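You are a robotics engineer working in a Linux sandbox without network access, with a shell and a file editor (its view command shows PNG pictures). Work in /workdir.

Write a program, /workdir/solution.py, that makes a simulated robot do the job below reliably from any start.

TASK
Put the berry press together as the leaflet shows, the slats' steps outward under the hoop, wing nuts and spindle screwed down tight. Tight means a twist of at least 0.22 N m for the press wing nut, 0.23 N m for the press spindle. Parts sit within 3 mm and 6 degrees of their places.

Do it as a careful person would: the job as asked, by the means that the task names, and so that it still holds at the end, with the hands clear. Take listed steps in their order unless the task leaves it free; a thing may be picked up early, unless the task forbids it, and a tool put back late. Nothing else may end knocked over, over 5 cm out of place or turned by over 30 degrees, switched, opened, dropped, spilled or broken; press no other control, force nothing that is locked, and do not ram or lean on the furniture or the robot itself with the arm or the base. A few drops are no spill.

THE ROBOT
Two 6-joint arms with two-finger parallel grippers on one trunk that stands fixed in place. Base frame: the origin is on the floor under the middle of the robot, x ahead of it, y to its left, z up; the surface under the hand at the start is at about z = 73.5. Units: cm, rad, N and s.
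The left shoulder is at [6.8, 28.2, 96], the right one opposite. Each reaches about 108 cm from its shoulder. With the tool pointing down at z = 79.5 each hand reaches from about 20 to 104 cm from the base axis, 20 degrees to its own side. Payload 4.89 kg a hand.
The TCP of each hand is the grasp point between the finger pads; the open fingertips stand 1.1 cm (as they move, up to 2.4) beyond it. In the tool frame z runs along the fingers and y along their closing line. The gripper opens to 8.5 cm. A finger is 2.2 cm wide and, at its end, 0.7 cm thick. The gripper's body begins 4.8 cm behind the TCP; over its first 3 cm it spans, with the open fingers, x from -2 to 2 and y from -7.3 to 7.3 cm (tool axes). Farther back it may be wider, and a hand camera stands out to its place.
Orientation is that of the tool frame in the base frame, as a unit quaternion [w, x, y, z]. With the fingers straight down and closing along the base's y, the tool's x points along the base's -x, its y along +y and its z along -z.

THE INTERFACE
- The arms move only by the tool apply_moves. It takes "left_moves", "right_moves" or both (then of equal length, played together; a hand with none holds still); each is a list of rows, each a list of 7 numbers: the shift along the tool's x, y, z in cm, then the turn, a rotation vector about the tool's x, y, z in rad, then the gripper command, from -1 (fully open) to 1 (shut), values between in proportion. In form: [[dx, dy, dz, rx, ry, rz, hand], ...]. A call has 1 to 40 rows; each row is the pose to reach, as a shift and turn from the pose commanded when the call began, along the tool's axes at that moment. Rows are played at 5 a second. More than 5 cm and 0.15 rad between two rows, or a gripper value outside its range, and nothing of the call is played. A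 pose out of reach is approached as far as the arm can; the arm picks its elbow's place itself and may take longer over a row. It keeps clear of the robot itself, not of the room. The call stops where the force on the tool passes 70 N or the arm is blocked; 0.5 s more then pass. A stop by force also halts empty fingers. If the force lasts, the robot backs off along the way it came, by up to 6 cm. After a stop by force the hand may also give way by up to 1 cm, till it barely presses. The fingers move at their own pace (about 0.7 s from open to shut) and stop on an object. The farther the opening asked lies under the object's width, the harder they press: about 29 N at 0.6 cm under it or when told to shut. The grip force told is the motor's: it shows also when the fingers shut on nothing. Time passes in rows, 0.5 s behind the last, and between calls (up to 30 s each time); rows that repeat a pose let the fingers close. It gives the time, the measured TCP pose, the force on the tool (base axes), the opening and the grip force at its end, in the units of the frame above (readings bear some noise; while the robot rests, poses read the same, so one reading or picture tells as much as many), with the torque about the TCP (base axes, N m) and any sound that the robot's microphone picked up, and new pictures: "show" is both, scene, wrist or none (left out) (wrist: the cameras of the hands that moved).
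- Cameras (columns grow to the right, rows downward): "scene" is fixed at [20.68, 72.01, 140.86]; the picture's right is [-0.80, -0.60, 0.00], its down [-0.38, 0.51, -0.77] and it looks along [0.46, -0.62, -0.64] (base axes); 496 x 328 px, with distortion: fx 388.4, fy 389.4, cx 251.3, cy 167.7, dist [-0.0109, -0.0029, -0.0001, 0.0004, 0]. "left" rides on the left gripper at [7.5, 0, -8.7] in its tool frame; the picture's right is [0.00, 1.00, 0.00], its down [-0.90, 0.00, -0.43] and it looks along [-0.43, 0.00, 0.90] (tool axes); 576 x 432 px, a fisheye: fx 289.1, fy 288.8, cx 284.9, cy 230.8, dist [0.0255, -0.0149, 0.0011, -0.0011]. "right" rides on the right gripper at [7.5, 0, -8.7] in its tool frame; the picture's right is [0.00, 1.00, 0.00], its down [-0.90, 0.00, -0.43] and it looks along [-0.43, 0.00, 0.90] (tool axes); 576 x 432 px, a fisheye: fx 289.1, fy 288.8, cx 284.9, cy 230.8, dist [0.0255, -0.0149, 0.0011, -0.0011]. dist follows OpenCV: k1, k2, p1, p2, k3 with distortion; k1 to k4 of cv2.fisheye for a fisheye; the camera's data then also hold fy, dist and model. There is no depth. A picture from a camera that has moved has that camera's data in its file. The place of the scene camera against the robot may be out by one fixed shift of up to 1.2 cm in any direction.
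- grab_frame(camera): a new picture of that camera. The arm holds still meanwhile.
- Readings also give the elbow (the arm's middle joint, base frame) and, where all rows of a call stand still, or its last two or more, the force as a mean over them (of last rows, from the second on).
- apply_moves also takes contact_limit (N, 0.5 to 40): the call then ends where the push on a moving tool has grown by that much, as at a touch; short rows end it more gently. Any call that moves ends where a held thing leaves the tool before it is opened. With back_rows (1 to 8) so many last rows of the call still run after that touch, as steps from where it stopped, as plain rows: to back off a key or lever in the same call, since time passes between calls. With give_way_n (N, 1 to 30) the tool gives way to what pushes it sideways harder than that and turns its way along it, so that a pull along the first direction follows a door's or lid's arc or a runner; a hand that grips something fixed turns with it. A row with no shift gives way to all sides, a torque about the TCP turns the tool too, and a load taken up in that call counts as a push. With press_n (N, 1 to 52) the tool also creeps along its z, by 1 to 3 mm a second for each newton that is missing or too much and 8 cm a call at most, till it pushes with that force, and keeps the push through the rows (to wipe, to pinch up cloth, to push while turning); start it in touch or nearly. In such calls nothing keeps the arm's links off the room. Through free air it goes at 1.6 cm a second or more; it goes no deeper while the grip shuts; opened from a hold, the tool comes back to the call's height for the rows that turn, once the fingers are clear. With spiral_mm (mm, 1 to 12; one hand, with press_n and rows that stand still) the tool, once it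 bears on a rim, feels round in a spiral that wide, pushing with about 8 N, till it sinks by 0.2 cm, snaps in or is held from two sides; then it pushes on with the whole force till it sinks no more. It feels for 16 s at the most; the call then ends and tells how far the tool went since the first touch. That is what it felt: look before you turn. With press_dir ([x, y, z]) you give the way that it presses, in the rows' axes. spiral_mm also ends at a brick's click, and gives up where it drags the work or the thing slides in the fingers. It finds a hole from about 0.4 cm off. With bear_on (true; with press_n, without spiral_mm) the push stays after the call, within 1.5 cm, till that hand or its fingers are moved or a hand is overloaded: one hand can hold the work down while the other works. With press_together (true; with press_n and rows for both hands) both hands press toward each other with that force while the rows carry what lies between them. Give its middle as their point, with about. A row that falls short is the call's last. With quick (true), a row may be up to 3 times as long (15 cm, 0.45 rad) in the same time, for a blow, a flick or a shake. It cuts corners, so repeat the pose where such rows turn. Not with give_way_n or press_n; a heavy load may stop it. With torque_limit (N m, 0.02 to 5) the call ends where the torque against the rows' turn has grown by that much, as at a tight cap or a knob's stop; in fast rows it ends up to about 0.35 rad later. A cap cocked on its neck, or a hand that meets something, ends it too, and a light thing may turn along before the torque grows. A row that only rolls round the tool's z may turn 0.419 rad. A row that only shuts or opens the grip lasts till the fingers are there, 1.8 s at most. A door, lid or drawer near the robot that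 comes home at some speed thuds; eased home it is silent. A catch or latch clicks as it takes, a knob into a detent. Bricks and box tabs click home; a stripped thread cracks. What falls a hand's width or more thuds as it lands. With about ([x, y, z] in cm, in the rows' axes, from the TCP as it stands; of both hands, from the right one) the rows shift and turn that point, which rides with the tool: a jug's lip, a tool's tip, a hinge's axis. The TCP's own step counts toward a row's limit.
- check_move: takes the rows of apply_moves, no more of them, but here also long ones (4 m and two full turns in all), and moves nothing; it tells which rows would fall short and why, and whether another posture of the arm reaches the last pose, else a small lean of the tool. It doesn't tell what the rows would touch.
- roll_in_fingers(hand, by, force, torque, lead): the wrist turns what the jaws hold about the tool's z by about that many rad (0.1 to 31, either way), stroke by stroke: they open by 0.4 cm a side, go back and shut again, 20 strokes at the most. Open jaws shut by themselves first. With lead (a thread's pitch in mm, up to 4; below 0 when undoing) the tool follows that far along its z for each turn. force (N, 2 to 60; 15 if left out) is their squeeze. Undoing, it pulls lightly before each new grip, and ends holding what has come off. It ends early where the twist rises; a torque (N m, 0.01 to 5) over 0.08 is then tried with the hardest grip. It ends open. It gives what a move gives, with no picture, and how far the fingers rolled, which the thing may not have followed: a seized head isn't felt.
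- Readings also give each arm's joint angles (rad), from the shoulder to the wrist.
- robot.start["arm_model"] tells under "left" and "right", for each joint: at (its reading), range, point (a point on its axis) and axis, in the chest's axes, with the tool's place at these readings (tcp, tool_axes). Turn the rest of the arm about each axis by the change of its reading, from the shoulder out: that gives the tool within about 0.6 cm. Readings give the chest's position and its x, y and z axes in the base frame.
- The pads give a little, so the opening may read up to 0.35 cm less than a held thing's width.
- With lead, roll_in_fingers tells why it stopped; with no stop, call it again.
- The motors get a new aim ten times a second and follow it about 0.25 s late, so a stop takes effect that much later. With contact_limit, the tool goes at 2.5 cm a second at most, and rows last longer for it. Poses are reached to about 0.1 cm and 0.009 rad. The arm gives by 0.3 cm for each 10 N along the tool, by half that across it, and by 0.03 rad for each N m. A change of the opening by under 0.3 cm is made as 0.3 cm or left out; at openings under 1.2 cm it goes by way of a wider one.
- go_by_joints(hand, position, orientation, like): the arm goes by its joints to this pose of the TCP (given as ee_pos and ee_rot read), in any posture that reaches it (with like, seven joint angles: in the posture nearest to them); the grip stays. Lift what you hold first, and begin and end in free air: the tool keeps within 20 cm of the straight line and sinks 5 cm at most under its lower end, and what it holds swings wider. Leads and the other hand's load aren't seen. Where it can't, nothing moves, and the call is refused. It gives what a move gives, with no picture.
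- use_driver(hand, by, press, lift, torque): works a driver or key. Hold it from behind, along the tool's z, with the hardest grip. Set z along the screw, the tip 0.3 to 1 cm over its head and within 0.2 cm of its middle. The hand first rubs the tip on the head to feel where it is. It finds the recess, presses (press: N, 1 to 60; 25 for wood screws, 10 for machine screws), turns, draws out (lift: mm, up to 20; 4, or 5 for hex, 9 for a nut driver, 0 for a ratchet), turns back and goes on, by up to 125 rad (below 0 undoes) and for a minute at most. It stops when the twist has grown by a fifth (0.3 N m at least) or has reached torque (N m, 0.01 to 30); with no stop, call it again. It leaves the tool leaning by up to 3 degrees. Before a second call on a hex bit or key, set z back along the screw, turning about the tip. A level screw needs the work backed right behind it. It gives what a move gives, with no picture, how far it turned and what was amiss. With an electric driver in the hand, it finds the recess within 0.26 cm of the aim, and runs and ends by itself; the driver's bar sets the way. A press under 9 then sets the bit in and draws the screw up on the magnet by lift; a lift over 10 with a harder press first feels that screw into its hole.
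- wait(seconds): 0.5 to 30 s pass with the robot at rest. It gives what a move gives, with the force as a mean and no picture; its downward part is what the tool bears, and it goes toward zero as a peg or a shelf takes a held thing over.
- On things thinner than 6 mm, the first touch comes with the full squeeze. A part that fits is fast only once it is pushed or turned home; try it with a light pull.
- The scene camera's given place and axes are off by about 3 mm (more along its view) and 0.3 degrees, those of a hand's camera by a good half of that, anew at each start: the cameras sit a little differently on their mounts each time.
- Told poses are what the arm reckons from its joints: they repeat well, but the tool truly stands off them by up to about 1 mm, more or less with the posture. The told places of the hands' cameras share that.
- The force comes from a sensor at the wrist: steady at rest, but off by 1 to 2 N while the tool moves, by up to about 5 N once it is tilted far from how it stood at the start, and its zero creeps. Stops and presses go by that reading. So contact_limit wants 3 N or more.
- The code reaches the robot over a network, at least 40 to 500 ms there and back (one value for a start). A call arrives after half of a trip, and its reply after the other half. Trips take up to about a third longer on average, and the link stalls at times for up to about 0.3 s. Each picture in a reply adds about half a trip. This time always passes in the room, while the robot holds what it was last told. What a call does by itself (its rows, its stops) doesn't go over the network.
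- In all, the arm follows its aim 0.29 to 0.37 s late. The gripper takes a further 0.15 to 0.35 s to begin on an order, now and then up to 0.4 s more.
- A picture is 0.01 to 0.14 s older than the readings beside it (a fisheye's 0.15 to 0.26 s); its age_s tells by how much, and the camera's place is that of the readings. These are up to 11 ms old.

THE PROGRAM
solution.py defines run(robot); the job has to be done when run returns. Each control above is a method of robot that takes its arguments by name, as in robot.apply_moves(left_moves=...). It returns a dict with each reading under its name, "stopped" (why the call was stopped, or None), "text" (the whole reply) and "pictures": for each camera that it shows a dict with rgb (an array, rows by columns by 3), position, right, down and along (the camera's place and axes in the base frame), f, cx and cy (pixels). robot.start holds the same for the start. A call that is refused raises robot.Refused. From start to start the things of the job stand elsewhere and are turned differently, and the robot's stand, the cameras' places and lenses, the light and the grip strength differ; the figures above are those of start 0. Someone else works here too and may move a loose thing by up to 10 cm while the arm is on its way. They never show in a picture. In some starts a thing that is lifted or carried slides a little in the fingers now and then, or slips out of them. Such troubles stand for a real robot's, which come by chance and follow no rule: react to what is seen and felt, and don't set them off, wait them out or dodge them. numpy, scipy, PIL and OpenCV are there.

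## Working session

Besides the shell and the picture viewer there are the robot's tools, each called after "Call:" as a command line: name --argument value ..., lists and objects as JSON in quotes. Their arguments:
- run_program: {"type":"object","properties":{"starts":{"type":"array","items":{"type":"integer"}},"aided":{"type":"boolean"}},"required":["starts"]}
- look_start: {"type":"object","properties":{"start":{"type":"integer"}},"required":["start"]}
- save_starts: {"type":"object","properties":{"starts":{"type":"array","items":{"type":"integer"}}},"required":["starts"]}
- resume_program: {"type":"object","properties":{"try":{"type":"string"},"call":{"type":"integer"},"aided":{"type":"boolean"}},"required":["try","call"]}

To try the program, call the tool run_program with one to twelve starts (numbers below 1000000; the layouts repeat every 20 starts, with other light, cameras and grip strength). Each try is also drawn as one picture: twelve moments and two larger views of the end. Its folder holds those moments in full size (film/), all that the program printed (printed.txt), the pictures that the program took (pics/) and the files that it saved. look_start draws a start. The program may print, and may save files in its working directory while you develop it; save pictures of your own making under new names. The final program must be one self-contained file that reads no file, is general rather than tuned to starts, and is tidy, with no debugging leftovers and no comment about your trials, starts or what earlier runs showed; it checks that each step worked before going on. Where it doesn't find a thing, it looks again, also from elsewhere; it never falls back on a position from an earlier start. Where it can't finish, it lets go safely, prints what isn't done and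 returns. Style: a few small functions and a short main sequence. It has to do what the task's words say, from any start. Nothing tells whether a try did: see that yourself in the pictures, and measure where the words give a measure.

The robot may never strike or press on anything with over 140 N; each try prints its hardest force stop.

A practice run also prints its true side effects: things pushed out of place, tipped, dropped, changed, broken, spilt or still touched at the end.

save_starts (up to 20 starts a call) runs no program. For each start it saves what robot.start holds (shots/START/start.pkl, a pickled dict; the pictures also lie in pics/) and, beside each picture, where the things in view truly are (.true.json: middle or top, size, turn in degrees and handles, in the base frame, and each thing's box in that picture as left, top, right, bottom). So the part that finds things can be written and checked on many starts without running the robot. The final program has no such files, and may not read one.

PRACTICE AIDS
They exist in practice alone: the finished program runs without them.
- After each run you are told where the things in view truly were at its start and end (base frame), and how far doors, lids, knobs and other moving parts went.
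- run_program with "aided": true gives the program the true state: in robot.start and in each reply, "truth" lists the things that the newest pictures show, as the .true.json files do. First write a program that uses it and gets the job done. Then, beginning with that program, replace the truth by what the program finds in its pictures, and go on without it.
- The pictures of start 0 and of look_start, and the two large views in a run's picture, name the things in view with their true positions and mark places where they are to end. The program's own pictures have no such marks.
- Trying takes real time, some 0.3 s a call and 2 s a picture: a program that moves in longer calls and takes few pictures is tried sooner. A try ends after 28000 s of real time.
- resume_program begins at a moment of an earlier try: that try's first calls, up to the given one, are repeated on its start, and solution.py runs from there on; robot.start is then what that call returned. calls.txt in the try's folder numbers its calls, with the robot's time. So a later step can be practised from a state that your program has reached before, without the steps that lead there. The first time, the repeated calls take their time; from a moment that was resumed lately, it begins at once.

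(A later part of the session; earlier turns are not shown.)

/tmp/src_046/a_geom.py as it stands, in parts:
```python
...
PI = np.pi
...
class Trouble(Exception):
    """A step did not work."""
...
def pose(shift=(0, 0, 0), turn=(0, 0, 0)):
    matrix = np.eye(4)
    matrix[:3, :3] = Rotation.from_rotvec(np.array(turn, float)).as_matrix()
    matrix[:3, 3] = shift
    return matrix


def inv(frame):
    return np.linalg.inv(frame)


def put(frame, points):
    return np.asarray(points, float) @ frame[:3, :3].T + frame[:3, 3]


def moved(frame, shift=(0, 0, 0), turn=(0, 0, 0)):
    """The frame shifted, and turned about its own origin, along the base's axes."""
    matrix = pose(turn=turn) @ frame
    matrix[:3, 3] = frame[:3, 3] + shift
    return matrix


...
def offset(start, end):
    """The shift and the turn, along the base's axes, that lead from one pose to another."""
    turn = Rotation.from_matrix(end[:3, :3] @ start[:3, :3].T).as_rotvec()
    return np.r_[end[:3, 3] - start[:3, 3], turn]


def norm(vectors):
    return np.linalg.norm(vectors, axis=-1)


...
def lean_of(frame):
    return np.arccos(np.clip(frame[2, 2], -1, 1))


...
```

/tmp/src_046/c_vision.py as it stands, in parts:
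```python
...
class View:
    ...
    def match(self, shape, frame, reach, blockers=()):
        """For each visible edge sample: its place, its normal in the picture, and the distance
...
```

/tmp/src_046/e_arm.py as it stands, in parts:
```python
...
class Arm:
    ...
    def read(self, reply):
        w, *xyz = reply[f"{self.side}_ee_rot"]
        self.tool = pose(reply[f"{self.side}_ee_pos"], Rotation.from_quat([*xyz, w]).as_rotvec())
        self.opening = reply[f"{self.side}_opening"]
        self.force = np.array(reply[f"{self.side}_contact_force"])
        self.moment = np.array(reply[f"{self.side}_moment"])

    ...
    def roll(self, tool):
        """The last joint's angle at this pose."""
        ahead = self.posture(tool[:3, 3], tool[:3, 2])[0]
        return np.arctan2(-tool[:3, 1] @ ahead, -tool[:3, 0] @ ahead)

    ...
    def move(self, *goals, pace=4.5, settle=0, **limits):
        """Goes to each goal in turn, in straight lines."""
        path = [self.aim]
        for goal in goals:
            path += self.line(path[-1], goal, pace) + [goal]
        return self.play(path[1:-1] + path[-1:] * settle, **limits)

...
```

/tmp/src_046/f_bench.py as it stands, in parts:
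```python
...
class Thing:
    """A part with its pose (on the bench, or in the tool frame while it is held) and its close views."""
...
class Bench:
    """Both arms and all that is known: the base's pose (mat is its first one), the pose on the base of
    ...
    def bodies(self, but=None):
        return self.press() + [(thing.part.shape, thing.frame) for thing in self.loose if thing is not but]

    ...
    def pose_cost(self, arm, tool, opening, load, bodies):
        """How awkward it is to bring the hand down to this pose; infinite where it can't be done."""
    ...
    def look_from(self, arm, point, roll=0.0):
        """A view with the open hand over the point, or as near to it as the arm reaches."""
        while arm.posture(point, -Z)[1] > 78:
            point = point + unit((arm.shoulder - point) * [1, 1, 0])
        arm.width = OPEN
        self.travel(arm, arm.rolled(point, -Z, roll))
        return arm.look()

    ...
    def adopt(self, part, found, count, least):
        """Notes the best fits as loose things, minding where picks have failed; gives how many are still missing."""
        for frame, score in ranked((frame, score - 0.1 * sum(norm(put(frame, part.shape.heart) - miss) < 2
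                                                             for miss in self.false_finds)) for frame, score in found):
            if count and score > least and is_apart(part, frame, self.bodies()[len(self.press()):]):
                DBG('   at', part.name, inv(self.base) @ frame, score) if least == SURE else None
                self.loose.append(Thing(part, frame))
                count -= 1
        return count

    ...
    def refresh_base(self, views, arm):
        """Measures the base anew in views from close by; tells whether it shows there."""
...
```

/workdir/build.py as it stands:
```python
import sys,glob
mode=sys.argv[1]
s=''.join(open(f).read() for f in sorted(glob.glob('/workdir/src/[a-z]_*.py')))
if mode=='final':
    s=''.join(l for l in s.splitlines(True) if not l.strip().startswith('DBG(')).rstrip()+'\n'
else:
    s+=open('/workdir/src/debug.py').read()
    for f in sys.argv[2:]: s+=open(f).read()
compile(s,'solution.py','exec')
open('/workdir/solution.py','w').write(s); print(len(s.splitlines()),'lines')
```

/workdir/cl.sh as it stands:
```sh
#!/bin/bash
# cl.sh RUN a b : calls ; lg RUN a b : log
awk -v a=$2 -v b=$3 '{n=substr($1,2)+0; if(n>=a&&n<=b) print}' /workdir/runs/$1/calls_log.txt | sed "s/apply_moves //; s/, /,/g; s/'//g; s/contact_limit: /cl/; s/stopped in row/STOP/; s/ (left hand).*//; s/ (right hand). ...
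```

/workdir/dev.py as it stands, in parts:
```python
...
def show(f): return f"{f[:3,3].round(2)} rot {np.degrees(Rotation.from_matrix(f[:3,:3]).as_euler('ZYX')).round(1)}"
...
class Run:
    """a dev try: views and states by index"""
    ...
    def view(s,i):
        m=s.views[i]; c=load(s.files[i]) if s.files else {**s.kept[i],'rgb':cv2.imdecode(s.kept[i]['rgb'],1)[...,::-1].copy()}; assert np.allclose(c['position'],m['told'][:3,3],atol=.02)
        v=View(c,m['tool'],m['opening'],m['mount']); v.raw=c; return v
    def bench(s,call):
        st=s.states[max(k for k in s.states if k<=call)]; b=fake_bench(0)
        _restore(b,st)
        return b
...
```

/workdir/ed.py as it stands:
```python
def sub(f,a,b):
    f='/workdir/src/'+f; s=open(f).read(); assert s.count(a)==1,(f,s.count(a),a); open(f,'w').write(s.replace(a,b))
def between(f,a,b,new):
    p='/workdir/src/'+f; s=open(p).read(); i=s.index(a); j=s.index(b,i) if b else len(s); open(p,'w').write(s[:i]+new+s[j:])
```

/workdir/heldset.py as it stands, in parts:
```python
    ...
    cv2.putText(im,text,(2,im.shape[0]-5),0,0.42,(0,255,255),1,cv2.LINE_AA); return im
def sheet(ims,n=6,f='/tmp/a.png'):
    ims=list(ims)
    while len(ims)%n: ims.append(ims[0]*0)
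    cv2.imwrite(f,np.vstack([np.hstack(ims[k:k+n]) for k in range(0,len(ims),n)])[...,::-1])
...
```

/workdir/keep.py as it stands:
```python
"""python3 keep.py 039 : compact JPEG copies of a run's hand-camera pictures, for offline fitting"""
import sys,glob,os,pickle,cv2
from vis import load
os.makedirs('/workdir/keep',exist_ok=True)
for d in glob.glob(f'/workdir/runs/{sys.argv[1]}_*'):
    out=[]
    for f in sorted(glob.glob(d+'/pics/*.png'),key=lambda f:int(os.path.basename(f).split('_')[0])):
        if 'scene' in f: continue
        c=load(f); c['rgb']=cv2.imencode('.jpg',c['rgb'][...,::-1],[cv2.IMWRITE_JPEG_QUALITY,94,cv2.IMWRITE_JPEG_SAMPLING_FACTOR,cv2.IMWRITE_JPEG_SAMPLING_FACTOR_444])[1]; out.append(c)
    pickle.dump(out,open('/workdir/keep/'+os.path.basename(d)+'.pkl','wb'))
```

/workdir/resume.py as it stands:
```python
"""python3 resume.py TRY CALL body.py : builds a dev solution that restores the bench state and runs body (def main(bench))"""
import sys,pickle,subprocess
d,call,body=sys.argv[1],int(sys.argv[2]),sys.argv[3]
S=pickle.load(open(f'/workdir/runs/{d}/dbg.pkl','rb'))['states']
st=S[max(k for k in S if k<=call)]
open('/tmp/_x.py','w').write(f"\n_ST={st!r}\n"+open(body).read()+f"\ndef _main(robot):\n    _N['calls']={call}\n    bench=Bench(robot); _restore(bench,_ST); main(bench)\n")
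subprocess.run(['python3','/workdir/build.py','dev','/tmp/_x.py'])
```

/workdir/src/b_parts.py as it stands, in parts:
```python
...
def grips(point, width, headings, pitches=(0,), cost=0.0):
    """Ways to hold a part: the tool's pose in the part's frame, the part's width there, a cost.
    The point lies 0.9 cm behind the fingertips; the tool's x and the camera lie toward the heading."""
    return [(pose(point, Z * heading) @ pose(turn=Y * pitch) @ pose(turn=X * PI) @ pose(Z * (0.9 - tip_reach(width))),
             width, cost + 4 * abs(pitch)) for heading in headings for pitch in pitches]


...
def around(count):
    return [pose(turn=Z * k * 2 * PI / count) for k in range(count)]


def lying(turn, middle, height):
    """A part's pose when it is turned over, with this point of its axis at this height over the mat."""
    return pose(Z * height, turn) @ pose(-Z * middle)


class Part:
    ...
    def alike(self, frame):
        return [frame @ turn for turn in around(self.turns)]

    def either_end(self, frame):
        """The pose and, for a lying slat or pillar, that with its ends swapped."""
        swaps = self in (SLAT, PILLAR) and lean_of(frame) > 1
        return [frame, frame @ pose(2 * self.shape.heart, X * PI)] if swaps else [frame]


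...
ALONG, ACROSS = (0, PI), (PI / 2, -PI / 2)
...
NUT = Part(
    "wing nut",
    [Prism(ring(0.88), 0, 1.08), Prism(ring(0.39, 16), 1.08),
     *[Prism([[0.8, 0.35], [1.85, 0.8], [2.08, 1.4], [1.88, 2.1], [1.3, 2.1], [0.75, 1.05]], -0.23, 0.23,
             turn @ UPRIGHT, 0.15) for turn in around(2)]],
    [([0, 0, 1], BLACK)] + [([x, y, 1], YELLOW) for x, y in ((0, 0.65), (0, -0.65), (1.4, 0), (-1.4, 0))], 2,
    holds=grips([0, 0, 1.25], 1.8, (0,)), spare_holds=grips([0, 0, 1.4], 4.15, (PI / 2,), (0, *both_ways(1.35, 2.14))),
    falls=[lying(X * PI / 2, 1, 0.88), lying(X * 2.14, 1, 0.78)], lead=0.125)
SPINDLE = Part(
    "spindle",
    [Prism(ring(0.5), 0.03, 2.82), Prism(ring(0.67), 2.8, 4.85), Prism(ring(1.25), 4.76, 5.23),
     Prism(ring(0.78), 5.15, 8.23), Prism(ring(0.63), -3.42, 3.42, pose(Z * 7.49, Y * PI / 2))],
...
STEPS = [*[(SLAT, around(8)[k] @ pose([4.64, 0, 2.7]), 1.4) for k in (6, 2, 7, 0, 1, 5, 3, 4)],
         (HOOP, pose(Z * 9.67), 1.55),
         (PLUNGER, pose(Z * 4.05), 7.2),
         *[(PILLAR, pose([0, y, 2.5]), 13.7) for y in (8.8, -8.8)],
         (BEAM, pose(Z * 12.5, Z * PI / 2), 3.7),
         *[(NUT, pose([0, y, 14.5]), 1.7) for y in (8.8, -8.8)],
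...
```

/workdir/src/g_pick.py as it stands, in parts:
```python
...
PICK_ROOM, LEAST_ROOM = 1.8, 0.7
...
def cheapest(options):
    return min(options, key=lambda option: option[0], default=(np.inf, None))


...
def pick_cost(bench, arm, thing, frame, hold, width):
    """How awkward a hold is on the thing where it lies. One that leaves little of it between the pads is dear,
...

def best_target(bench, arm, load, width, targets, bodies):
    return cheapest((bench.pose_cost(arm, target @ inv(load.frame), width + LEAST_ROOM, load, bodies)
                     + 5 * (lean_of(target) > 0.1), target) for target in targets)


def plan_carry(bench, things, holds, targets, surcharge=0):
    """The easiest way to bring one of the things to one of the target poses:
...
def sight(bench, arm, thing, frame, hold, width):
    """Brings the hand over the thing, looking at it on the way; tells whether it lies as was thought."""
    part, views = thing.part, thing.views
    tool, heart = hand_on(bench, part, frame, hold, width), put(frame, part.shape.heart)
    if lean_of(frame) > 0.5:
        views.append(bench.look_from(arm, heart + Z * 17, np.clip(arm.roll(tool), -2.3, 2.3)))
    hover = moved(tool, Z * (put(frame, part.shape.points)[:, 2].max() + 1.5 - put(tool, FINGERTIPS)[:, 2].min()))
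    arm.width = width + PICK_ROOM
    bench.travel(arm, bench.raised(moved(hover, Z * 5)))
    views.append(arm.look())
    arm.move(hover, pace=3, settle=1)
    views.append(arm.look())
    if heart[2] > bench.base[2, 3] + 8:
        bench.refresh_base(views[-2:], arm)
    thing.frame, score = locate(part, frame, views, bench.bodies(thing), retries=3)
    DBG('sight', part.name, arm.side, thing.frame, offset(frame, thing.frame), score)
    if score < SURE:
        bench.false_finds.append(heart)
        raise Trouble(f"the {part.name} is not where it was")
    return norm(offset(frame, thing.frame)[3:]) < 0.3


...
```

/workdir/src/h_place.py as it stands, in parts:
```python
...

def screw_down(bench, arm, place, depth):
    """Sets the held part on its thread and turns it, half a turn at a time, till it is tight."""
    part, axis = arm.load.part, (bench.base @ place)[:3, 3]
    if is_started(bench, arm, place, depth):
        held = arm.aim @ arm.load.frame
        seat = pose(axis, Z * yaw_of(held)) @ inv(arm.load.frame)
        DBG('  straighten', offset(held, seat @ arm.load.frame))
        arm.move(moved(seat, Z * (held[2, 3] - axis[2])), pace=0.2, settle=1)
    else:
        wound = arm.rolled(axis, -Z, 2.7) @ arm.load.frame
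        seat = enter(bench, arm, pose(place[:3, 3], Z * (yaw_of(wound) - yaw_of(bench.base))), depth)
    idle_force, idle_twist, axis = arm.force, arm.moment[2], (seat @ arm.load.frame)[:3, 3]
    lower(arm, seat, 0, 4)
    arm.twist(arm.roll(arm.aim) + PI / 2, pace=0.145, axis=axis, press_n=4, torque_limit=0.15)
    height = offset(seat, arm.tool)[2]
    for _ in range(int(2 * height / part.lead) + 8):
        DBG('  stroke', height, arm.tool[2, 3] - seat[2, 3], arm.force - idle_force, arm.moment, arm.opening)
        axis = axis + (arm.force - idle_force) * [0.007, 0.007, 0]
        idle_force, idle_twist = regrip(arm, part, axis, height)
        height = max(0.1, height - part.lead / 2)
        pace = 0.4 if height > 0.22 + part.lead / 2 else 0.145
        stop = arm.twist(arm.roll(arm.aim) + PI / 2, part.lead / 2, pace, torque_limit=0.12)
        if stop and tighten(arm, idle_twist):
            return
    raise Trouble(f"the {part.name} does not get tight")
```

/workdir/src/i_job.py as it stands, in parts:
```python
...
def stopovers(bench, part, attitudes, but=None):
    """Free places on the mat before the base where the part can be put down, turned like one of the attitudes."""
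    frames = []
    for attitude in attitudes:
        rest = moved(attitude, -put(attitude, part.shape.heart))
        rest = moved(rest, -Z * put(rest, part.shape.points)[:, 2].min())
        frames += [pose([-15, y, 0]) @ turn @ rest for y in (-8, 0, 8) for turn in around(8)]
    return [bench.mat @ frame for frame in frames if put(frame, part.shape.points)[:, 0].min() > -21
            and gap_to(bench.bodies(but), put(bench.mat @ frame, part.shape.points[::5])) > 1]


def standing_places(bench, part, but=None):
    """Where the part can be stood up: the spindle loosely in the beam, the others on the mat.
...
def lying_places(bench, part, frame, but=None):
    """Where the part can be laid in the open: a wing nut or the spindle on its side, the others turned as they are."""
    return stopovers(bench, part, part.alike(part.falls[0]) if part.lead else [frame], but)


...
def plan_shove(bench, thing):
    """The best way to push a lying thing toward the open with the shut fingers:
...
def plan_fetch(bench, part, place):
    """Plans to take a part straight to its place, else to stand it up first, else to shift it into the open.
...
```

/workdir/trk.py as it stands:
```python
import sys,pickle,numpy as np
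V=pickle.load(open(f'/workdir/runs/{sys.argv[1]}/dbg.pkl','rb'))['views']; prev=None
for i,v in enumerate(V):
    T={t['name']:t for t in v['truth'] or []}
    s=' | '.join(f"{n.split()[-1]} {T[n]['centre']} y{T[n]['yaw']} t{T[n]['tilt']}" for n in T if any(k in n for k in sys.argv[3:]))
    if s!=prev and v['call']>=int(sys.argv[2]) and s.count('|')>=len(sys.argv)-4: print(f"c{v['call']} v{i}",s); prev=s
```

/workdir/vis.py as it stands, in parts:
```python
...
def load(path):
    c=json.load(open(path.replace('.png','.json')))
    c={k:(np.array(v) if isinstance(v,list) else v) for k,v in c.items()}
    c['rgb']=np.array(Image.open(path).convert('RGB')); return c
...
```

```bash
cd /workdir && cat > /tmp/e.py <<'E'
exec(open('/workdir/ed.py').read())
sub('g_pick.py','''    if lean_of(frame) > 0.5:
        views.append(bench.look_from(arm, heart + Z * 17, np.clip(arm.roll(tool), -2.3, 2.3)))
''','''    is_perched, roll = heart[2] > bench.base[2, 3] + 8, arm.roll(tool)
    if is_perched or lean_of(frame) > 0.5:
        views.append(bench.look_from(arm, heart + Z * (11 if is_perched else 17), roll - np.copysign(1.5, roll)))
''')
sub('g_pick.py','''    if heart[2] > bench.base[2, 3] + 8:
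        bench.refresh_base(views[-2:], arm)''','''    if is_perched:
        bench.refresh_base(views[-3:], arm)''')
sub('f_bench.py','score - 0.1 * sum(norm(put(frame, part.shape.heart) - miss) < 2\n                                                             for miss','score - 0.07 * sum(norm(put(frame, part.shape.heart) - miss) < 2\n                                                              for miss')
sub('h_place.py','''def screw_down(''','''def take_off(arm, part, idle):
    """Pulls lightly at the gripped part; unless its thread holds it, it is the load again."""
    start = arm.aim
    if arm.move(moved(start, Z * 0.8), pace=0.2, settle=3, contact_limit=3) or arm.force[2] - idle[2] < -2:
        arm.move(start, pace=0.2, contact_limit=3)
    else:
        arm.load = Thing(part, inv(part.holds[0][0]))


def screw_down(''')
sub('h_place.py','''    raise Trouble(f"the {part.name} does not get tight")''','''    take_off(arm, part, idle_force)
    raise Trouble(f"the {part.name} does not get tight")''')
E
python3 /tmp/e.py; tail -3 src/h_place.py | cat -A | cut -c1-60
cat > /tmp/t.py <<'E'
exec(open('dev.py').read())
R=Run('runs/046_start31')
ims=[]
def draw(b,thing,plan):
    im=np.full((460,1000,3),40,np.uint8)
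    def P(p): q=put(inv(b.mat),p); return np.c_[500-q[:,1]*10,200-q[:,0]*10].astype(int)
    cv2.rectangle(im,(60,80),(940,410),(90,90,90),1)
    for sh,f in b.bodies(thing)+b.stands:
        for q in P(put(f,sh.points)): cv2.circle(im,tuple(map(int,q)),1,(200,200,200),-1)
    for q in P(put(thing.frame,thing.part.shape.points)): cv2.circle(im,tuple(map(int,q)),1,(255,255,0),-1)
    if plan[0]<np.inf:
        _,arm,tool,shift=plan
        a,c=P(np.array([put(tool,Z*2.4),put(tool,Z*2.4)+shift]))
        cv2.arrowedLine(im,tuple(map(int,a)),tuple(map(int,c)),(0,255,0),2)
    return cv2.resize(im,None,fx=.8,fy=.8,interpolation=cv2.INTER_AREA)
for c in (533,570,606,642):
    b=R.bench(c)
    for t in b.loose:
        if t.part is NUT and lean_of(t.frame)>1:
            t0=time.time(); plan=plan_shove(b,t); print(c,show(inv(b.mat)@t.frame),plan[0],plan[1] and plan[1].side,plan[-1],round(time.time()-t0,1))
            ims.append(draw(b,t,plan))
while len(ims)%2: ims.append(ims[0]*0)
cv2.imwrite('/tmp/a.png',np.vstack([np.hstack(ims[k:k+2]) for k in range(0,len(ims),2)])[...,::-1])
E
python3 - < /tmp/t.py; ./lg.sh 046_start31 495 700 200 | grep "PLAN\|SHOVE\|TROUBLE" | cut -c1-160
```

```text
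    raise Trouble(f"the {part.name} does not get tight")$
$
$
533 [ 3.62 15.85  1.25] rot [174.5   2.2 119.5] 6.72313628136063 left [0.002 4.5   0.   ] 6.9
570 [ 4.36 20.92  1.26] rot [-174.     2.8  120.1] 4.8040612972003585 left [-0.004 -7.5    0.   ] 4.6
606 [ 3.97 26.05  1.26] rot [-163.4    2.1  121.6] 4.57952523439167 left [ -0.006 -12.      0.   ] 4.4
642 [ 4.18 22.59  0.89] rot [171.5  18.   92.7] 5.4278204812617945 left [-1.468 -8.879  0.   ] 5.0
c533 v142 PLAN wing nut 82.10 False left [-0. -1.34 1.7]r[90. -77.3 -180.] 4.15
c533 v142 SHOVE 0.54 [76.54 9.79 77.21]r[83.2 0. -168.5] [0.71 5.96 0.]
c539 v142 TROUBLE the wing nut had to be pushed into the open
c570 v151 PLAN wing nut 44.99 False left [0. 1.34 1.7]r[90. 77.3 -180.] 4.15
c570 v151 SHOVE -1.86 [76.41 14.88 77.18]r[94.4 0. 168.5] [-0.46 5.98 0.]
c576 v151 TROUBLE the wing nut had to be pushed into the open
c606 v160 PLAN wing nut 89.09 False left [-0. -1.16 0.66]r[-90. -57.4 -0.] 4.15
c606 v160 SHOVE 3.13 [75.47 26.3 77.02]r[-164.7 0. 180.] [1.58 -5.79 0.]
c612 v160 TROUBLE the wing nut had to be pushed into the open
c642 v169 PLAN wing nut 123.70 False left [-0. -1.34 1.7]r[90. -77.3 -180.] 4.15
c642 v169 SHOVE 3.13 [76.74 23.22 77.23]r[170.6 11.5 180.] [-0.98 -5.92 0.]
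c647 v169 TROUBLE the wing nut had to be pushed into the open
c677 v178 PLAN wing nut 91.42 False left [-0. -1.34 1.7]r[90. -77.3 -180.] 4.15
c677 v178 SHOVE inf
c677 v178 TROUBLE no hand gets at the wing nut
```

View /tmp/a.png

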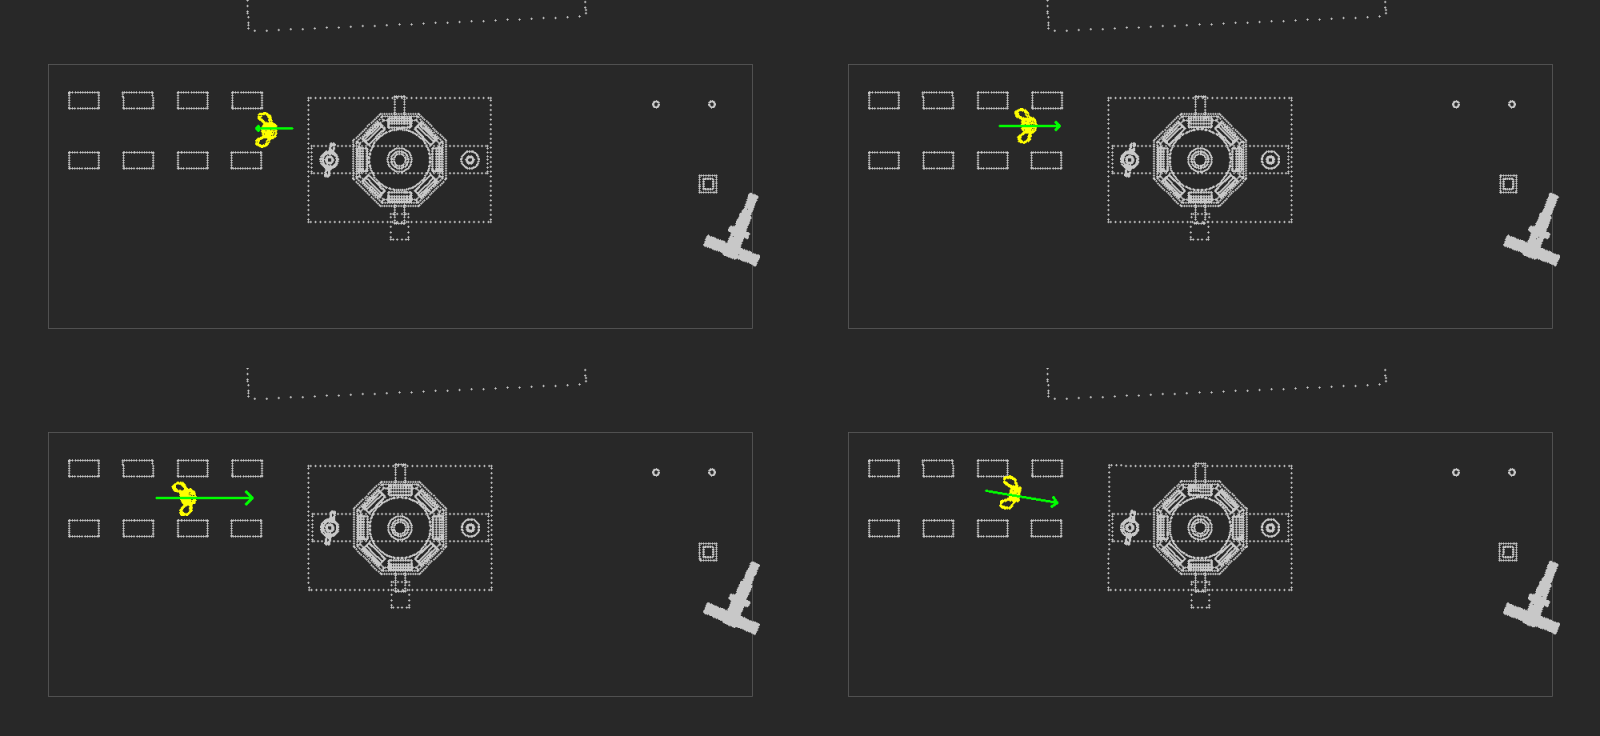

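```bash
cd /workdir && cat > /tmp/e.py <<'E'
exec(open('/workdir/ed.py').read())
sub('b_parts.py','''lying(X * 2.14, 1, 0.78)], lead=0.125)
''','''lying(X * 2.14, 1, 0.78)], lead=0.125)
NUT.spare_holds += [(inv(fall) @ tool, width, cost)
                    for fall in NUT.falls for tool, width, cost in grips([0, 0.2, 1.05], 1.8, ALONG, cost=2)]
''')
E
python3 /tmp/e.py
cat > /tmp/t.py <<'E'
exec(open('dev.py').read())
R=Run('runs/046_start31')
def shove(b,t): print('would shove'); return False
for c in (533,570,606,642,677):
    b=R.bench(c); t0=time.time()
    try: plan_fetch(b,NUT,STEPS[14][1])
    except Trouble as e: print(e)
    print(c,time.time()-t0)
E
python3 - < /tmp/t.py
```

```text
PLAN wing nut 62.39913154929192 False left [0.  1.7 0.8] rot [ 0.  0. 90.] 1.8
would shove
533 1.9289379119873047
PLAN wing nut 29.089212658807476 False left [ 0.    1.41 -0.14] rot [ 0.   0.  57.4] 1.8
570 2.7350614070892334
PLAN wing nut 28.859606575902287 False left [ 0.    1.41 -0.14] rot [ 0.   0.  57.4] 1.8
606 3.3462414741516113
PLAN wing nut 53.0537863711245 False left [0.  1.7 0.8] rot [ 0.  0. 90.] 1.8
would shove
642 1.7544326782226562
PLAN wing nut 77.39837612406994 False right [0.  1.7 0.8] rot [ 0.  0. 90.] 1.8
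would shove
no hand gets at the wing nut
677 3.616580009460449
```

```bash
cd /workdir && cat > h_resume.py <<'E'
_job = _main
def main(bench):
    Bench.changes = lambda self, area, index=0: area[0]
    bench.first_areas = [1]; bench.begun = set(bench.fitted)
    globals()['Bench'] = lambda robot: bench
    _job(bench.arms[0].robot)
E
python3 resume.py 046_start31 539 h_resume.py
```

```text
1532 lines
```

Call:
resume_program --try "046_start31" --call 539 --aided true

```text
start 31: the program ran to its end; ended at 2778 s after 367 calls; force stops 0; side effects: none; picture: runs/047_start31/film.png
truly, at the start (base frame, cm): berry press base middle [71.4, -3.5, 82.5], turned -90.0 degrees; basket slat middle [72.5, 36.0, 78.6], turned 180.0 degrees; basket slat middle [72.5, 29.2, 78.6], turned 180.0 degrees; basket slat middle [72.5, 22.4, 78.6], turned 180.0 degrees; basket slat middle [72.5, 15.6, 78.6], turned 180.0 degrees; basket slat middle [80.0, 36.0, 78.6], turned 180.0 degrees; basket slat middle [80.0, 29.2, 78.6], turned 180.0 degrees; basket slat middle [80.0, 22.4, 78.6], turned 180.0 degrees; basket slat middle [80.0, 15.6, 78.6], turned 180.0 degrees; basket hoop middle [60.0, 25.5, 75.9], turned 0.0 degrees; pressing plunger middle [78.0, -26.0, 77.5], turned -90.0 degrees; press pillar middle [79.5, -35.5, 79.4], turned -90.0 degrees; press pillar middle [79.5, -42.5, 79.4], turned -90.0 degrees; press beam middle [56.4, -28.8, 76.5], turned 59.0 degrees; press wing nut middle [75.2, -39.2, 75.4], turned 80.0 degrees; press wing nut middle [70.3, -31.8, 75.4], turned 171.0 degrees
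truly, at the end (base frame, cm): berry press base middle [71.4, -3.5, 82.5], turned -90.0 degrees; basket slat middle [72.5, 1.1, 81.3], turned 90.0 degrees; basket slat middle [77.1, -3.5, 81.2], turned -1.0 degrees; basket slat middle [69.5, -6.6, 81.3], turned -135.0 degrees; basket slat middle [67.8, -3.5, 81.2], turned 180.0 degrees; basket slat middle [72.5, -8.2, 81.2], turned -90.0 degrees; basket slat middle [75.8, -6.8, 81.2], turned -46.0 degrees; basket slat middle [75.8, -0.3, 81.2], turned 44.0 degrees; basket slat middle [69.2, -0.2, 81.2], turned 134.0 degrees; basket hoop middle [72.5, -3.6, 84.6], turned 89.0 degrees; pressing plunger middle [72.4, -3.6, 81.5], turned -54.0 degrees; press pillar middle [72.5, -12.4, 82.0], turned -94.0 degrees; press pillar middle [72.5, 5.2, 82.0], turned -80.0 degrees; press beam middle [72.5, -3.6, 88.4], turned 90.0 degrees; press wing nut middle [72.5, 5.3, 90.0], turned 170.0 degrees; press wing nut middle [58.1, -2.9, 75.2], turned 136.0 degrees
Trouble: the fingers missed the wing nut
Trouble: the wing nut is not where it was
Trouble: the wing nut is not where it was
Trouble: no hand gets at the wing nut
Trouble: no hand gets at the wing nut
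Trouble: no hand gets at the wing nut
Trouble: no hand gets at the wing nut
Trouble: no hand gets at the wing nut
Not fitted: wing nut, spindle.
```

```bash
cd /workdir; python3 keep.py 047; grep -v "TEXT\|survey\|  at\| base " runs/047_start31/log.txt | cut -c1-210 | head -60
```

```text
c548 v2 placed 8 hoop [-0.07 -0.11 -0.11] 0.31 0.58 0.96
c568 v8 strays wing nut [0.62, 0.61, 0.5, 0.5, 0.47, 0.46]
c568 v8 at wing nut [4.32 20.96 1.25]r[-174.1 2.5 119.7] 0.62
c568 v8 PLAN wing nut 29.06 False left [0. 1.41 -0.14]r[0. 0. 57.4] 1.80
c577 v11 sight wing nut left [76.93 17.37 75.59]r[-174.2 1.1 121.] [0.02 -0. 0.01]d[-1.5 1.2 -0.1] 0.60
c580 v11 gripped [-0.06 -0.02 0.05]d[0.3 0.1 -0.2] 1.99 [-0.5 -0.3 2.1]
c582 v12 held wing nut [-0.03 0.04 0.02]d[-1.9 0.9 -0.1] 0.57 1.99
c582 v12 set down wing nut 35.86 [56.79 -12.29 75.21]r[135. 0. 90.]
c585 v12 lowered [-0. -0.01 0.5]d[-0. 0.1 -0.5] [0.6 0.4 -0.2] [-0.02 0.06 -0.02]
c586 v12 lowered [-0. -0.01 0.49]d[-0.1 0.2 0.] [0.8 0.4 0.8] [-0.06 0.07 -0.03]
c588 v12 PLAN wing nut 30.69 False right [0. 1.34 1.7]r[90. 77.3 -180.] 4.15
c597 v15 sight wing nut right [57.33 -11.94 75.48]r[139.9 -0.3 106.2] [0.54 0.37 -0.22]d[-11.6 11. 4.9] 0.50
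c601 v15 gripped [0.03 0.04 1.72]d[0.5 -0.4 0.3] 4.87 [-1.9 -1.2 0.9]
c601 v15 TROUBLE the fingers missed the wing nut
c608 v18 placed 8 hoop [0.64 -0.05 0.03] 1.69 0.64 0.99
c628 v24 strays hoop [0.64]
c628 v24 at hoop [0.66 -0.04 9.7]r[-5.6 -0.9 1.5] 0.64
c628 v24 strays wing nut [0.65, 0.64, 0.6, 0.54, 0.5, 0.5]
c628 v24 at wing nut [-15.19 -8.09 1.51]r[138.9 0.2 125.9] 0.65
c628 v24 PLAN hoop 0.70 True right [6.9 -0. 2.6]r[180. 0. 180.] 1.20
c635 v27 sight hoop right [73.22 -3.58 84.01]r[-5.9 -2. 2.] [-0. 0.04 -0.01]d[0.3 -1.1 -0.2] 0.55
c638 v27 gripped [-0.12 -0.13 -0.08]d[-0.7 0.7 0.1] 1.20 [-0.8 1.3 -0.5]
c640 v27 hoop 0.50 1.50
c641 v27 hoop 0.35 -1.60
c642 v27 hoop 0.20 2.60
c643 v27 hoop 0.20 -1.60
c644 v27 hoop 0.13 -1.10
c645 v27 hoop 0.06 -1.00
c646 v27 hoop -0.01 2.30
c647 v27 hoop -0.01 1.50
c648 v27 hoop -0.08 4.20
c649 v27 hoop -0.08 2.10
c650 v27 hoop -0.15 3.40
c651 v27 hoop -0.15 3.50
c652 v27 hoop -0.15 4.30
c654 v28 slid [0.17 0.06 -0.06]d[0.5 1.3 -0.5] 0.54
c654 v28 centre [-0.02 -0.09 -0.01]d[-0.3 1.8 -0.2] [0. 1.2 2.7]
c656 v29 slid [-0. -0.02 0.01]d[0.2 0.4 0.3] 0.55
c656 v29 centre [0.01 -0.12 -0.01]d[-0.1 2. -0.1] [-0.1 0.5 2.7]
c658 v30 slid [0.01 -0. 0.01]d[0.1 0.1 0.1] 0.54
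c658 v30 centre [0. -0.08 0.01]d[-0.2 2.2 0.1] [-0.1 -0.8 3.6]
c660 v31 slid [-0. -0.01 0.01]d[-0.2 -0. -0.1] 0.55
c660 v31 centre [-0. -0.06 0.02]d[-0.4 2.2 0.1] [0.1 -1.4 3.6]
c663 v32 placed 8 hoop [0.04 -0.03 -0.3] 1.34 0.44 1.00
c663 v32 PLAN wing nut 28.71 False left [0. 1.41 -0.14]r[0. 0. 57.4] 1.80
c673 v35 sight wing nut left [57.34 -11.83 75.56]r[138.9 0.4 121.7] [-0.02 -0.19 -0.27]d[3. -2.9 0.] 0.57
c676 v35 gripped [-0. 0.04 -0.02]d[0.2 -0. 0.3] 1.99 [0.3 0.5 0.7]
c678 v36 held wing nut [0.08 0.03 -0.03]d[-1.5 0.6 2.3] 0.55 1.99
c678 v36 set down wing nut 35.89 [56.79 -4.29 75.21]r[135. 0. 90.]
c680 v36 lowered [-0. 0.02 0.54]d[0. 0.1 0.3] [1.5 -0.4 0.] [0.05 0.12 0.01]
c681 v36 lowered [-0.01 0.01 0.54]d[0.2 0.1 -0.] [1.4 -0.3 1.1] [0.03 0.14 0.]
c683 v36 PLAN wing nut 22.65 False left [-0. -1.34 1.7]r[90. -77.3 -180.] 4.15
c689 v39 sight wing nut left [56.64 -3.61 75.34]r[-70. -2.5 -89.3] [-0.14 0.67 -0.4]d[-2. -2. -24.9] 0.22
c689 v39 TROUBLE the wing nut is not where it was
c697 v42 placed 8 hoop [-0.17 -0.27 -0.11] 1.05 0.58 0.96
c714 v48 strays hoop [0.59]
c714 v48 at hoop [-0.16 -0.26 9.56]r[1.6 -0.5 1.1] 0.59
c714 v48 strays wing nut [0.62, 0.62, 0.59, 0.56, 0.51, 0.51]
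c714 v48 at wing nut [-14.97 -0.01 1.5]r[138.1 -0.1 127.8] 0.55
c714 v48 PLAN hoop 1.69 True left [6.9 -0. 2.6]r[180. 0. 180.] 1.20
```

```bash
cd /workdir && grep "PLAN\|SHOVE\|TROUBLE\|placed\| at wing" runs/047_start31/log.txt | cut -c1-150 | tail -n +19 | head -14; ./cl.sh 047_start31 582 603 | cut -c1-150; python3 trk.py 047_start31 560 hoop | cut -c1-100 | head -8; python3 - <<'E'
import pickle
V=pickle.load(open('runs/047_start31/dbg.pkl','rb'))['views'];p=None
for i,v in enumerate(V):
    s=[(t['centre'],t['tilt']) for t in v['truth'] or [] if 'nut' in t['name'] and t['centre'][2]<88]
    if s and s!=p: print(v['call'],i,s); p=s
E
cat > /tmp/t.py <<'E'
exec(open('heldset.py').read())
R=Run('runs/047_start31')
sheet([np.ascontiguousarray(R.view(i).raw['rgb']) for i in (12,13,15,37,38,39)],3)
E
python3 - < /tmp/t.py
```

```text
c771 v61 TROUBLE the wing nut is not where it was
c780 v64 placed 8 hoop [-0.02 -0.1 -0.12] 0.49 0.62 1.00
c799 v70 at wing nut [24.91 -8.66 1.48]r[-70.1 6.2 120.7] 0.52
c799 v70 PLAN wing nut 564.51 False right [0. 1.7 0.8]r[0. 0. 90.] 1.80
c799 v70 SHOVE inf
c799 v70 TROUBLE no hand gets at the wing nut
c806 v73 placed 8 hoop [-0.03 -0.1 -0.12] 0.17 0.61 1.00
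c825 v79 at wing nut [20.56 9.7 -0.]r[-71. 3.3 91.8] 0.53
c825 v79 PLAN wing nut inf True None
c825 v79 SHOVE inf
c825 v79 TROUBLE no hand gets at the wing nut
c832 v82 placed 8 hoop [-0.03 -0.09 -0.13] 0.24 0.61 1.00
c851 v88 at wing nut [19.07 7.92 -0.57]r[21.9 4.1 87.8] 0.49
c851 v88 PLAN wing nut 319.08 False left [-0. 1.41 -0.14]r[180. 0. -57.4] 1.80
c583 t1753.4 left n24 {} p[56.43,-12.26,78.71] q0.005 f[1.4,-0.4,-0.8] m[0.02,0.14,0.04] o1.99 g25.6 
c584 t1754.8 left n3 {} p[56.44,-12.26,78.73] q0.007 f[1.2,0.1,-0.9] m[-0.02,0.12,0.0] o1.99 g26.1 
c585 t1756.8 left n15 {cl3} p[56.62,-12.4,77.2] q0.005 f[0.6,0.4,-0.2] m[-0.02,0.06,-0.02] o1.99 g25.5 STOP 7
c586 t1758.1 left n11 {cl4} p[56.62,-12.4,77.19] q0.016 f[0.8,0.4,0.8] m[-0.06,0.07,-0.03] o1.99 g25.3 STOP 3
c587 t1759.9 left n3 {} p[56.6,-12.43,77.27] q0.016 f[1.8,-0.6,2.0] m[0.04,0.17,0.04] o2.91 g0.0 
c588 t1761.8 left n5 {} p[54.94,-14.02,81.06] q0.052 f[0.9,0.0,-1.3] m[0.02,0.06,-0.02] o2.88 g0.1 
c589 t1773.9 left n27 {} p[40.65,58.63,106.03] q-0.798 f[0.2,0.5,-0.2] m[-0.08,0.02,0.01] o2.88 g0.0 
c590 t1775.4 left n3 {} p[40.66,58.63,106.03] q-0.798 f[0.1,0.1,-0.1] m[-0.03,0.0,0.01] o2.88 g0.0 
c591 t1779.9 right n18 {} p[56.97,-11.34,92.64] q1.072 f[-0.2,-1.2,-0.7] m[0.18,-0.03,0.01] o8.48 g0.1 
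c592 t1781.3 right n3 {} p[56.97,-11.35,92.65] q1.072 f[-0.1,-1.1,-0.3] m[0.16,-0.03,0.01] o8.48 g0.1 
c594 t1785.7 right n16 {} p[58.05,-11.13,94.74] q-0.435 f[-0.3,-0.7,0.4] m[0.11,-0.03,-0.01] o5.99 g0.0 
c596 t1788.1 right n6 {} p[57.99,-11.13,80.67] q-0.435 f[-0.4,-0.8,0.0] m[0.12,-0.06,0.0] o5.99 g0.0 
c598 t1792.6 right n3 {} p[57.99,-11.13,80.69] q-0.435 f[-0.4,-0.6,0.1] m[0.1,-0.06,0.0] o4.87 g0.0 
c599 t1794.1 right n3 {} p[58.59,-10.43,79.85] q-0.431 f[-3.3,-3.6,5.8] m[0.65,-0.59,0.0] o4.87 g0.1 
c600 t1795.6 right n7 {cl6} p[58.59,-10.43,79.29] q-0.431 f[-1.1,-2.2,-0.3] m[0.18,-0.09,-0.07] o4.87 g0.0 STOP 4
c601 t1797.3 right n6 {cl8} p[58.66,-10.36,78.74] q-0.424 f[-1.9,-1.2,0.9] m[0.22,-0.21,0.05] o4.87 g0.0 STOP 4
c602 t1803.6 right n27 {} p[72.82,-3.34,99.06] q2.101 f[-1.0,-0.8,-0.8] m[0.1,-0.14,-0.01] o8.48 g0.0 
c603 t1805.1 right n3 {} p[72.81,-3.34,99.05] q2.101 f[-0.8,-0.9,-0.6] m[0.12,-0.12,0.0] o8.48 g0.1 
c563 v6 hoop [72.5, -3.6, 84.6] y91.0 t0
c604 v16 hoop [73.2, -3.6, 84.8] y84.0 t2
c654 v28 hoop [72.5, -3.6, 84.7] y90.0 t1
c656 v29 hoop [72.5, -3.7, 84.7] y90.0 t1
c658 v30 hoop [72.5, -3.6, 84.7] y90.0 t1
c663 v32 hoop [72.4, -3.8, 84.6] y91.0 t1
c678 v36 hoop [72.3, -3.8, 84.6] y91.0 t1
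c744 v52 hoop [72.5, -3.6, 84.6] y90.0 t0
544 0 [([76.9, 18.3, 75.2], 123)]
582 12 [([76.8, 18.4, 78.6], 125)]
593 13 [([57.9, -11.1, 75.2], 123)]
678 36 [([58.0, -11.0, 78.7], 123)]
685 37 [([58.1, -3.0, 75.2], 123)]
760 58 [([58.3, -2.9, 78.7], 122)]
767 59 [([58.1, -2.9, 75.2], 123)]
```

View /tmp/a.png

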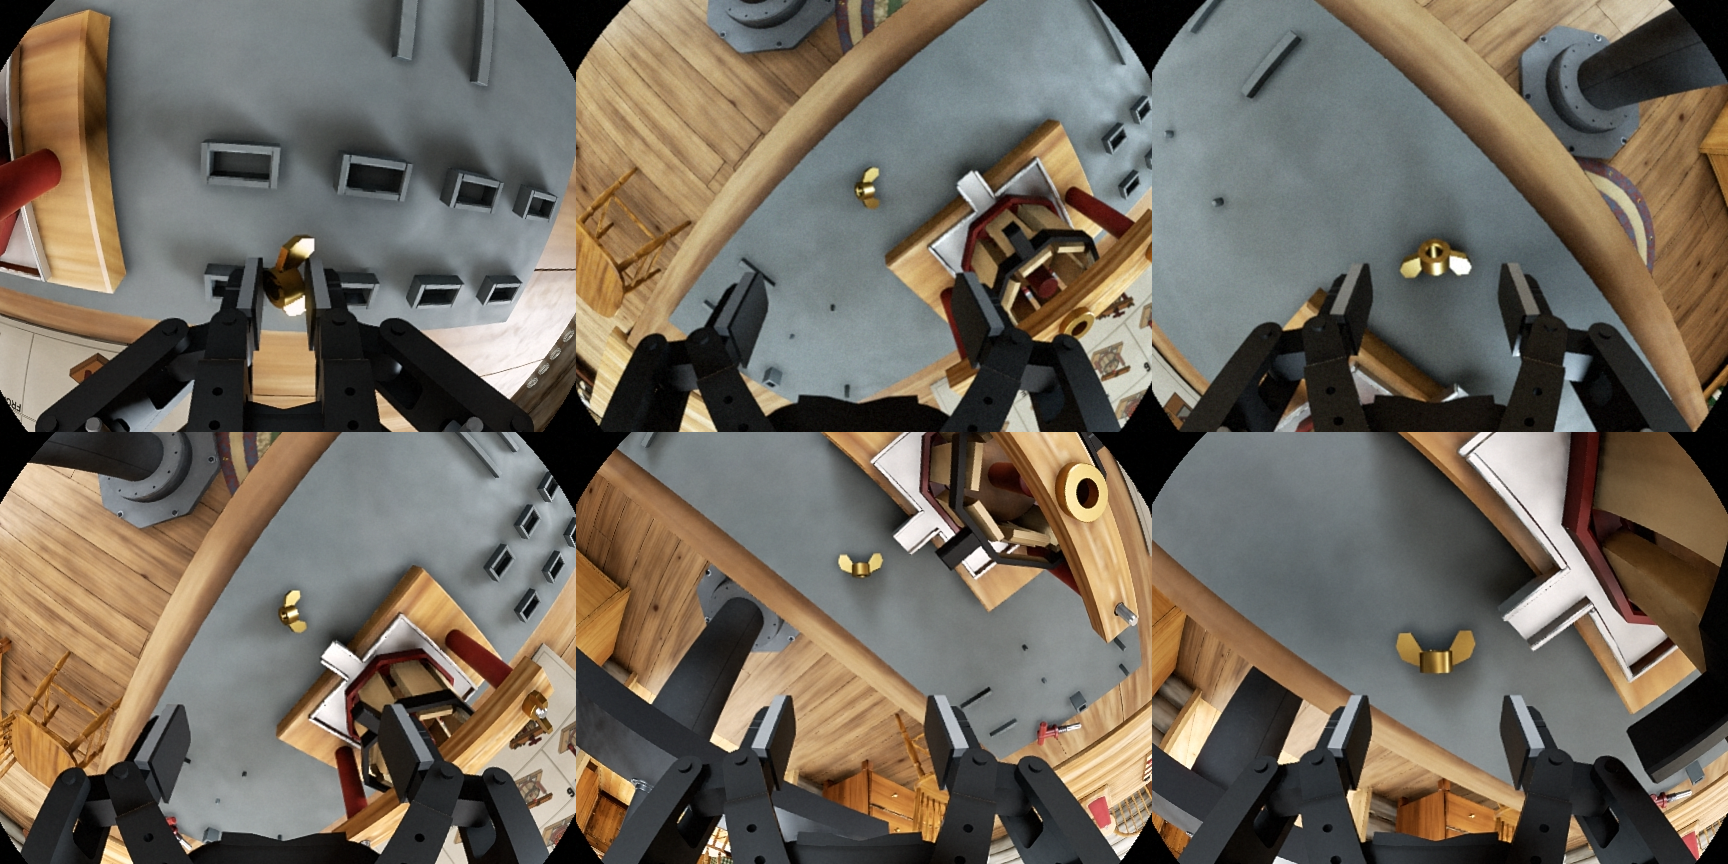

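```bash
cd /workdir && cat > /tmp/e.py <<'E'
exec(open('/workdir/ed.py').read())
sub('b_parts.py','falls=[lying(X * PI / 2, 1, 0.88), lying(X * 2.14, 1, 0.78)]','falls=[lying(X * 2.14, 1, 0.78), lying(X * PI / 2, 1, 0.88)]')
sub('i_job.py','''        frames += [pose([-15, y, 0]) @ turn @ rest for y in (-8, 0, 8) for turn in around(8)]''',
'''        frames += [pose([x, y, 0]) @ turn @ rest for x, y in ((-16.5, -10), (-15, 0), (-16.5, 10)) for turn in around(8)]''')
sub('g_pick.py','''def best_target(bench, arm, load, width, targets, bodies):
    return cheapest((bench.pose_cost(arm, target @ inv(load.frame), width + LEAST_ROOM, load, bodies)
                     + 5 * (lean_of(target) > 0.1), target) for target in targets)''',
'''def best_target(bench, arm, load, width, targets, bodies):
    """The cost of the easiest of these poses for the load, and that pose."""
    return cheapest((bench.pose_cost(arm, target @ inv(load.frame), width + LEAST_ROOM, load, bodies)
                     + 5 * (lean_of(target) > 0.1) - 0.1 * norm(offset(bench.base, target)[:2]), target)
                    for target in targets)''')
sub('g_pick.py','''    return norm(offset(frame, thing.frame)[3:]) < 0.3
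''','''    planned, actual = (pick_cost(bench, arm, thing, lie, hold, width) for lie in (frame, thing.frame))
    return norm(offset(frame, thing.frame)[3:]) < 0.3 and actual < planned + 15
''')
sub('g_pick.py','tells whether it lies as was thought."""','tells whether the hold still suits it."""')
E
python3 /tmp/e.py
cat > /tmp/t.py <<'E'
exec(open('dev.py').read())
R=Run('runs/047_start31')
b=R.bench(582); a=b.arms[0]
c,t=best_target(b,a,a.load,1.99,lying_places(b,NUT,None),b.bodies()); print(c,show(inv(b.mat)@t))
a.load=None
for f in lying_places(b,NUT,None)[:24]:
    b.loose=[x for x in b.loose if x.part is not NUT]+[Thing(NUT,f)]
    print(show(inv(b.mat)@f),end=' ')
    p=plan_carry(b,[b.loose[-1]],NUT.spare_holds,standing_places(b,NUT,b.loose[-1]),8); print(round(p[0],1))
# how often would the new check in sight ask for a new plan in ordinary runs
import re
for s in (24,25,27,28,29,30,32,33,34,35,36):
    d=f'runs/046_start{s}'; R=Run(d); L=[l for l in open(d+'/log.txt') if 'TEXT' not in l]; out=[]
    for k,l in enumerate(L[:-1]):
        m=re.match(r'c(\d+) v(\d+) sight (.*) (left|right)',l)
        if m and 'gripped' in L[k+1]:
            c=int(m[1]); b0,b1=R.bench(c-1),R.bench(c); g=int(L[k+1].split()[0][1:]); b2=R.bench(g)
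            a=[a for a in b2.arms if a.load]
            if not a: continue
            a=a[0]; j=[j for j in range(len(b0.loose)) if not np.allclose(b0.loose[j].frame,b1.loose[j].frame)][0]
            t=b1.loose[j]; part=t.part
            hold,w,_=min([*part.holds,*part.spare_holds],key=lambda h:norm(offset(h[0],inv(a.load.frame))*[1,1,1,5,5,5]))
            f0=min([f for e in part.either_end(b0.loose[j].frame) for f in part.alike(e)],key=lambda f:norm(offset(f,t.frame)[3:]))
            x,y=(pick_cost(b1,a,t,f,hold,w) for f in (f0,t.frame))
            if y>x+3: out.append((c,part.name,round(x,1),round(y,1)))
    print(s,out)
E
python3 - < /tmp/t.py | sed 's/np.float64//g'
```

```text
2.9950846407474603 [-17.13 -10.63   1.33] rot [135.    0.  122.6]
[-16.5   -9.12   1.33] rot [  0.    0.  122.6] 60.2
[-17.13  -9.37   1.33] rot [ 45.    0.  122.6] 60.2
[-17.38 -10.     1.33] rot [ 90.    0.  122.6] 60.2
[-17.13 -10.63   1.33] rot [135.    0.  122.6] 61.7
[-16.5  -10.88   1.33] rot [180.    0.  122.6] 59.7
[-15.87 -10.63   1.33] rot [-135.     0.   122.6] 59.7
[-15.62 -10.     1.33] rot [-90.    0.  122.6] 59.7
[-15.87  -9.37   1.33] rot [-45.    0.  122.6] 59.7
[-15.     0.88   1.33] rot [  0.    0.  122.6] 59.7
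[-15.63   0.63   1.33] rot [ 45.    0.  122.6] 169.2
[-15.88   0.     1.33] rot [ 90.    0.  122.6] 290.7
[-15.63  -0.63   1.33] rot [135.    0.  122.6] 168.2
[-15.    -0.88   1.33] rot [180.    0.  122.6] 59.8
[-14.37  -0.63   1.33] rot [-135.     0.   122.6] 59.7
[-14.12   0.     1.33] rot [-90.    0.  122.6] 59.8
[-14.37   0.63   1.33] rot [-45.    0.  122.6] 59.7
[-16.5   10.88   1.33] rot [  0.    0.  122.6] 59.7
[-17.13  10.63   1.33] rot [ 45.    0.  122.6] 61.6
[-17.38  10.     1.33] rot [ 90.    0.  122.6] 66.7
[-17.13   9.37   1.33] rot [135.    0.  122.6] 60.1
[-16.5    9.12   1.33] rot [180.    0.  122.6] 59.7
[-15.87   9.37   1.33] rot [-135.     0.   122.6] 59.7
[-15.62  10.     1.33] rot [-90.    0.  122.6] 59.7
[-15.87  10.63   1.33] rot [-45.    0.  122.6] 59.7
24 []
25 []
27 []
28 []
29 []
30 [(671, 'spindle', (1.9), (inf))]
32 []
33 []
34 []
35 []
36 []
```

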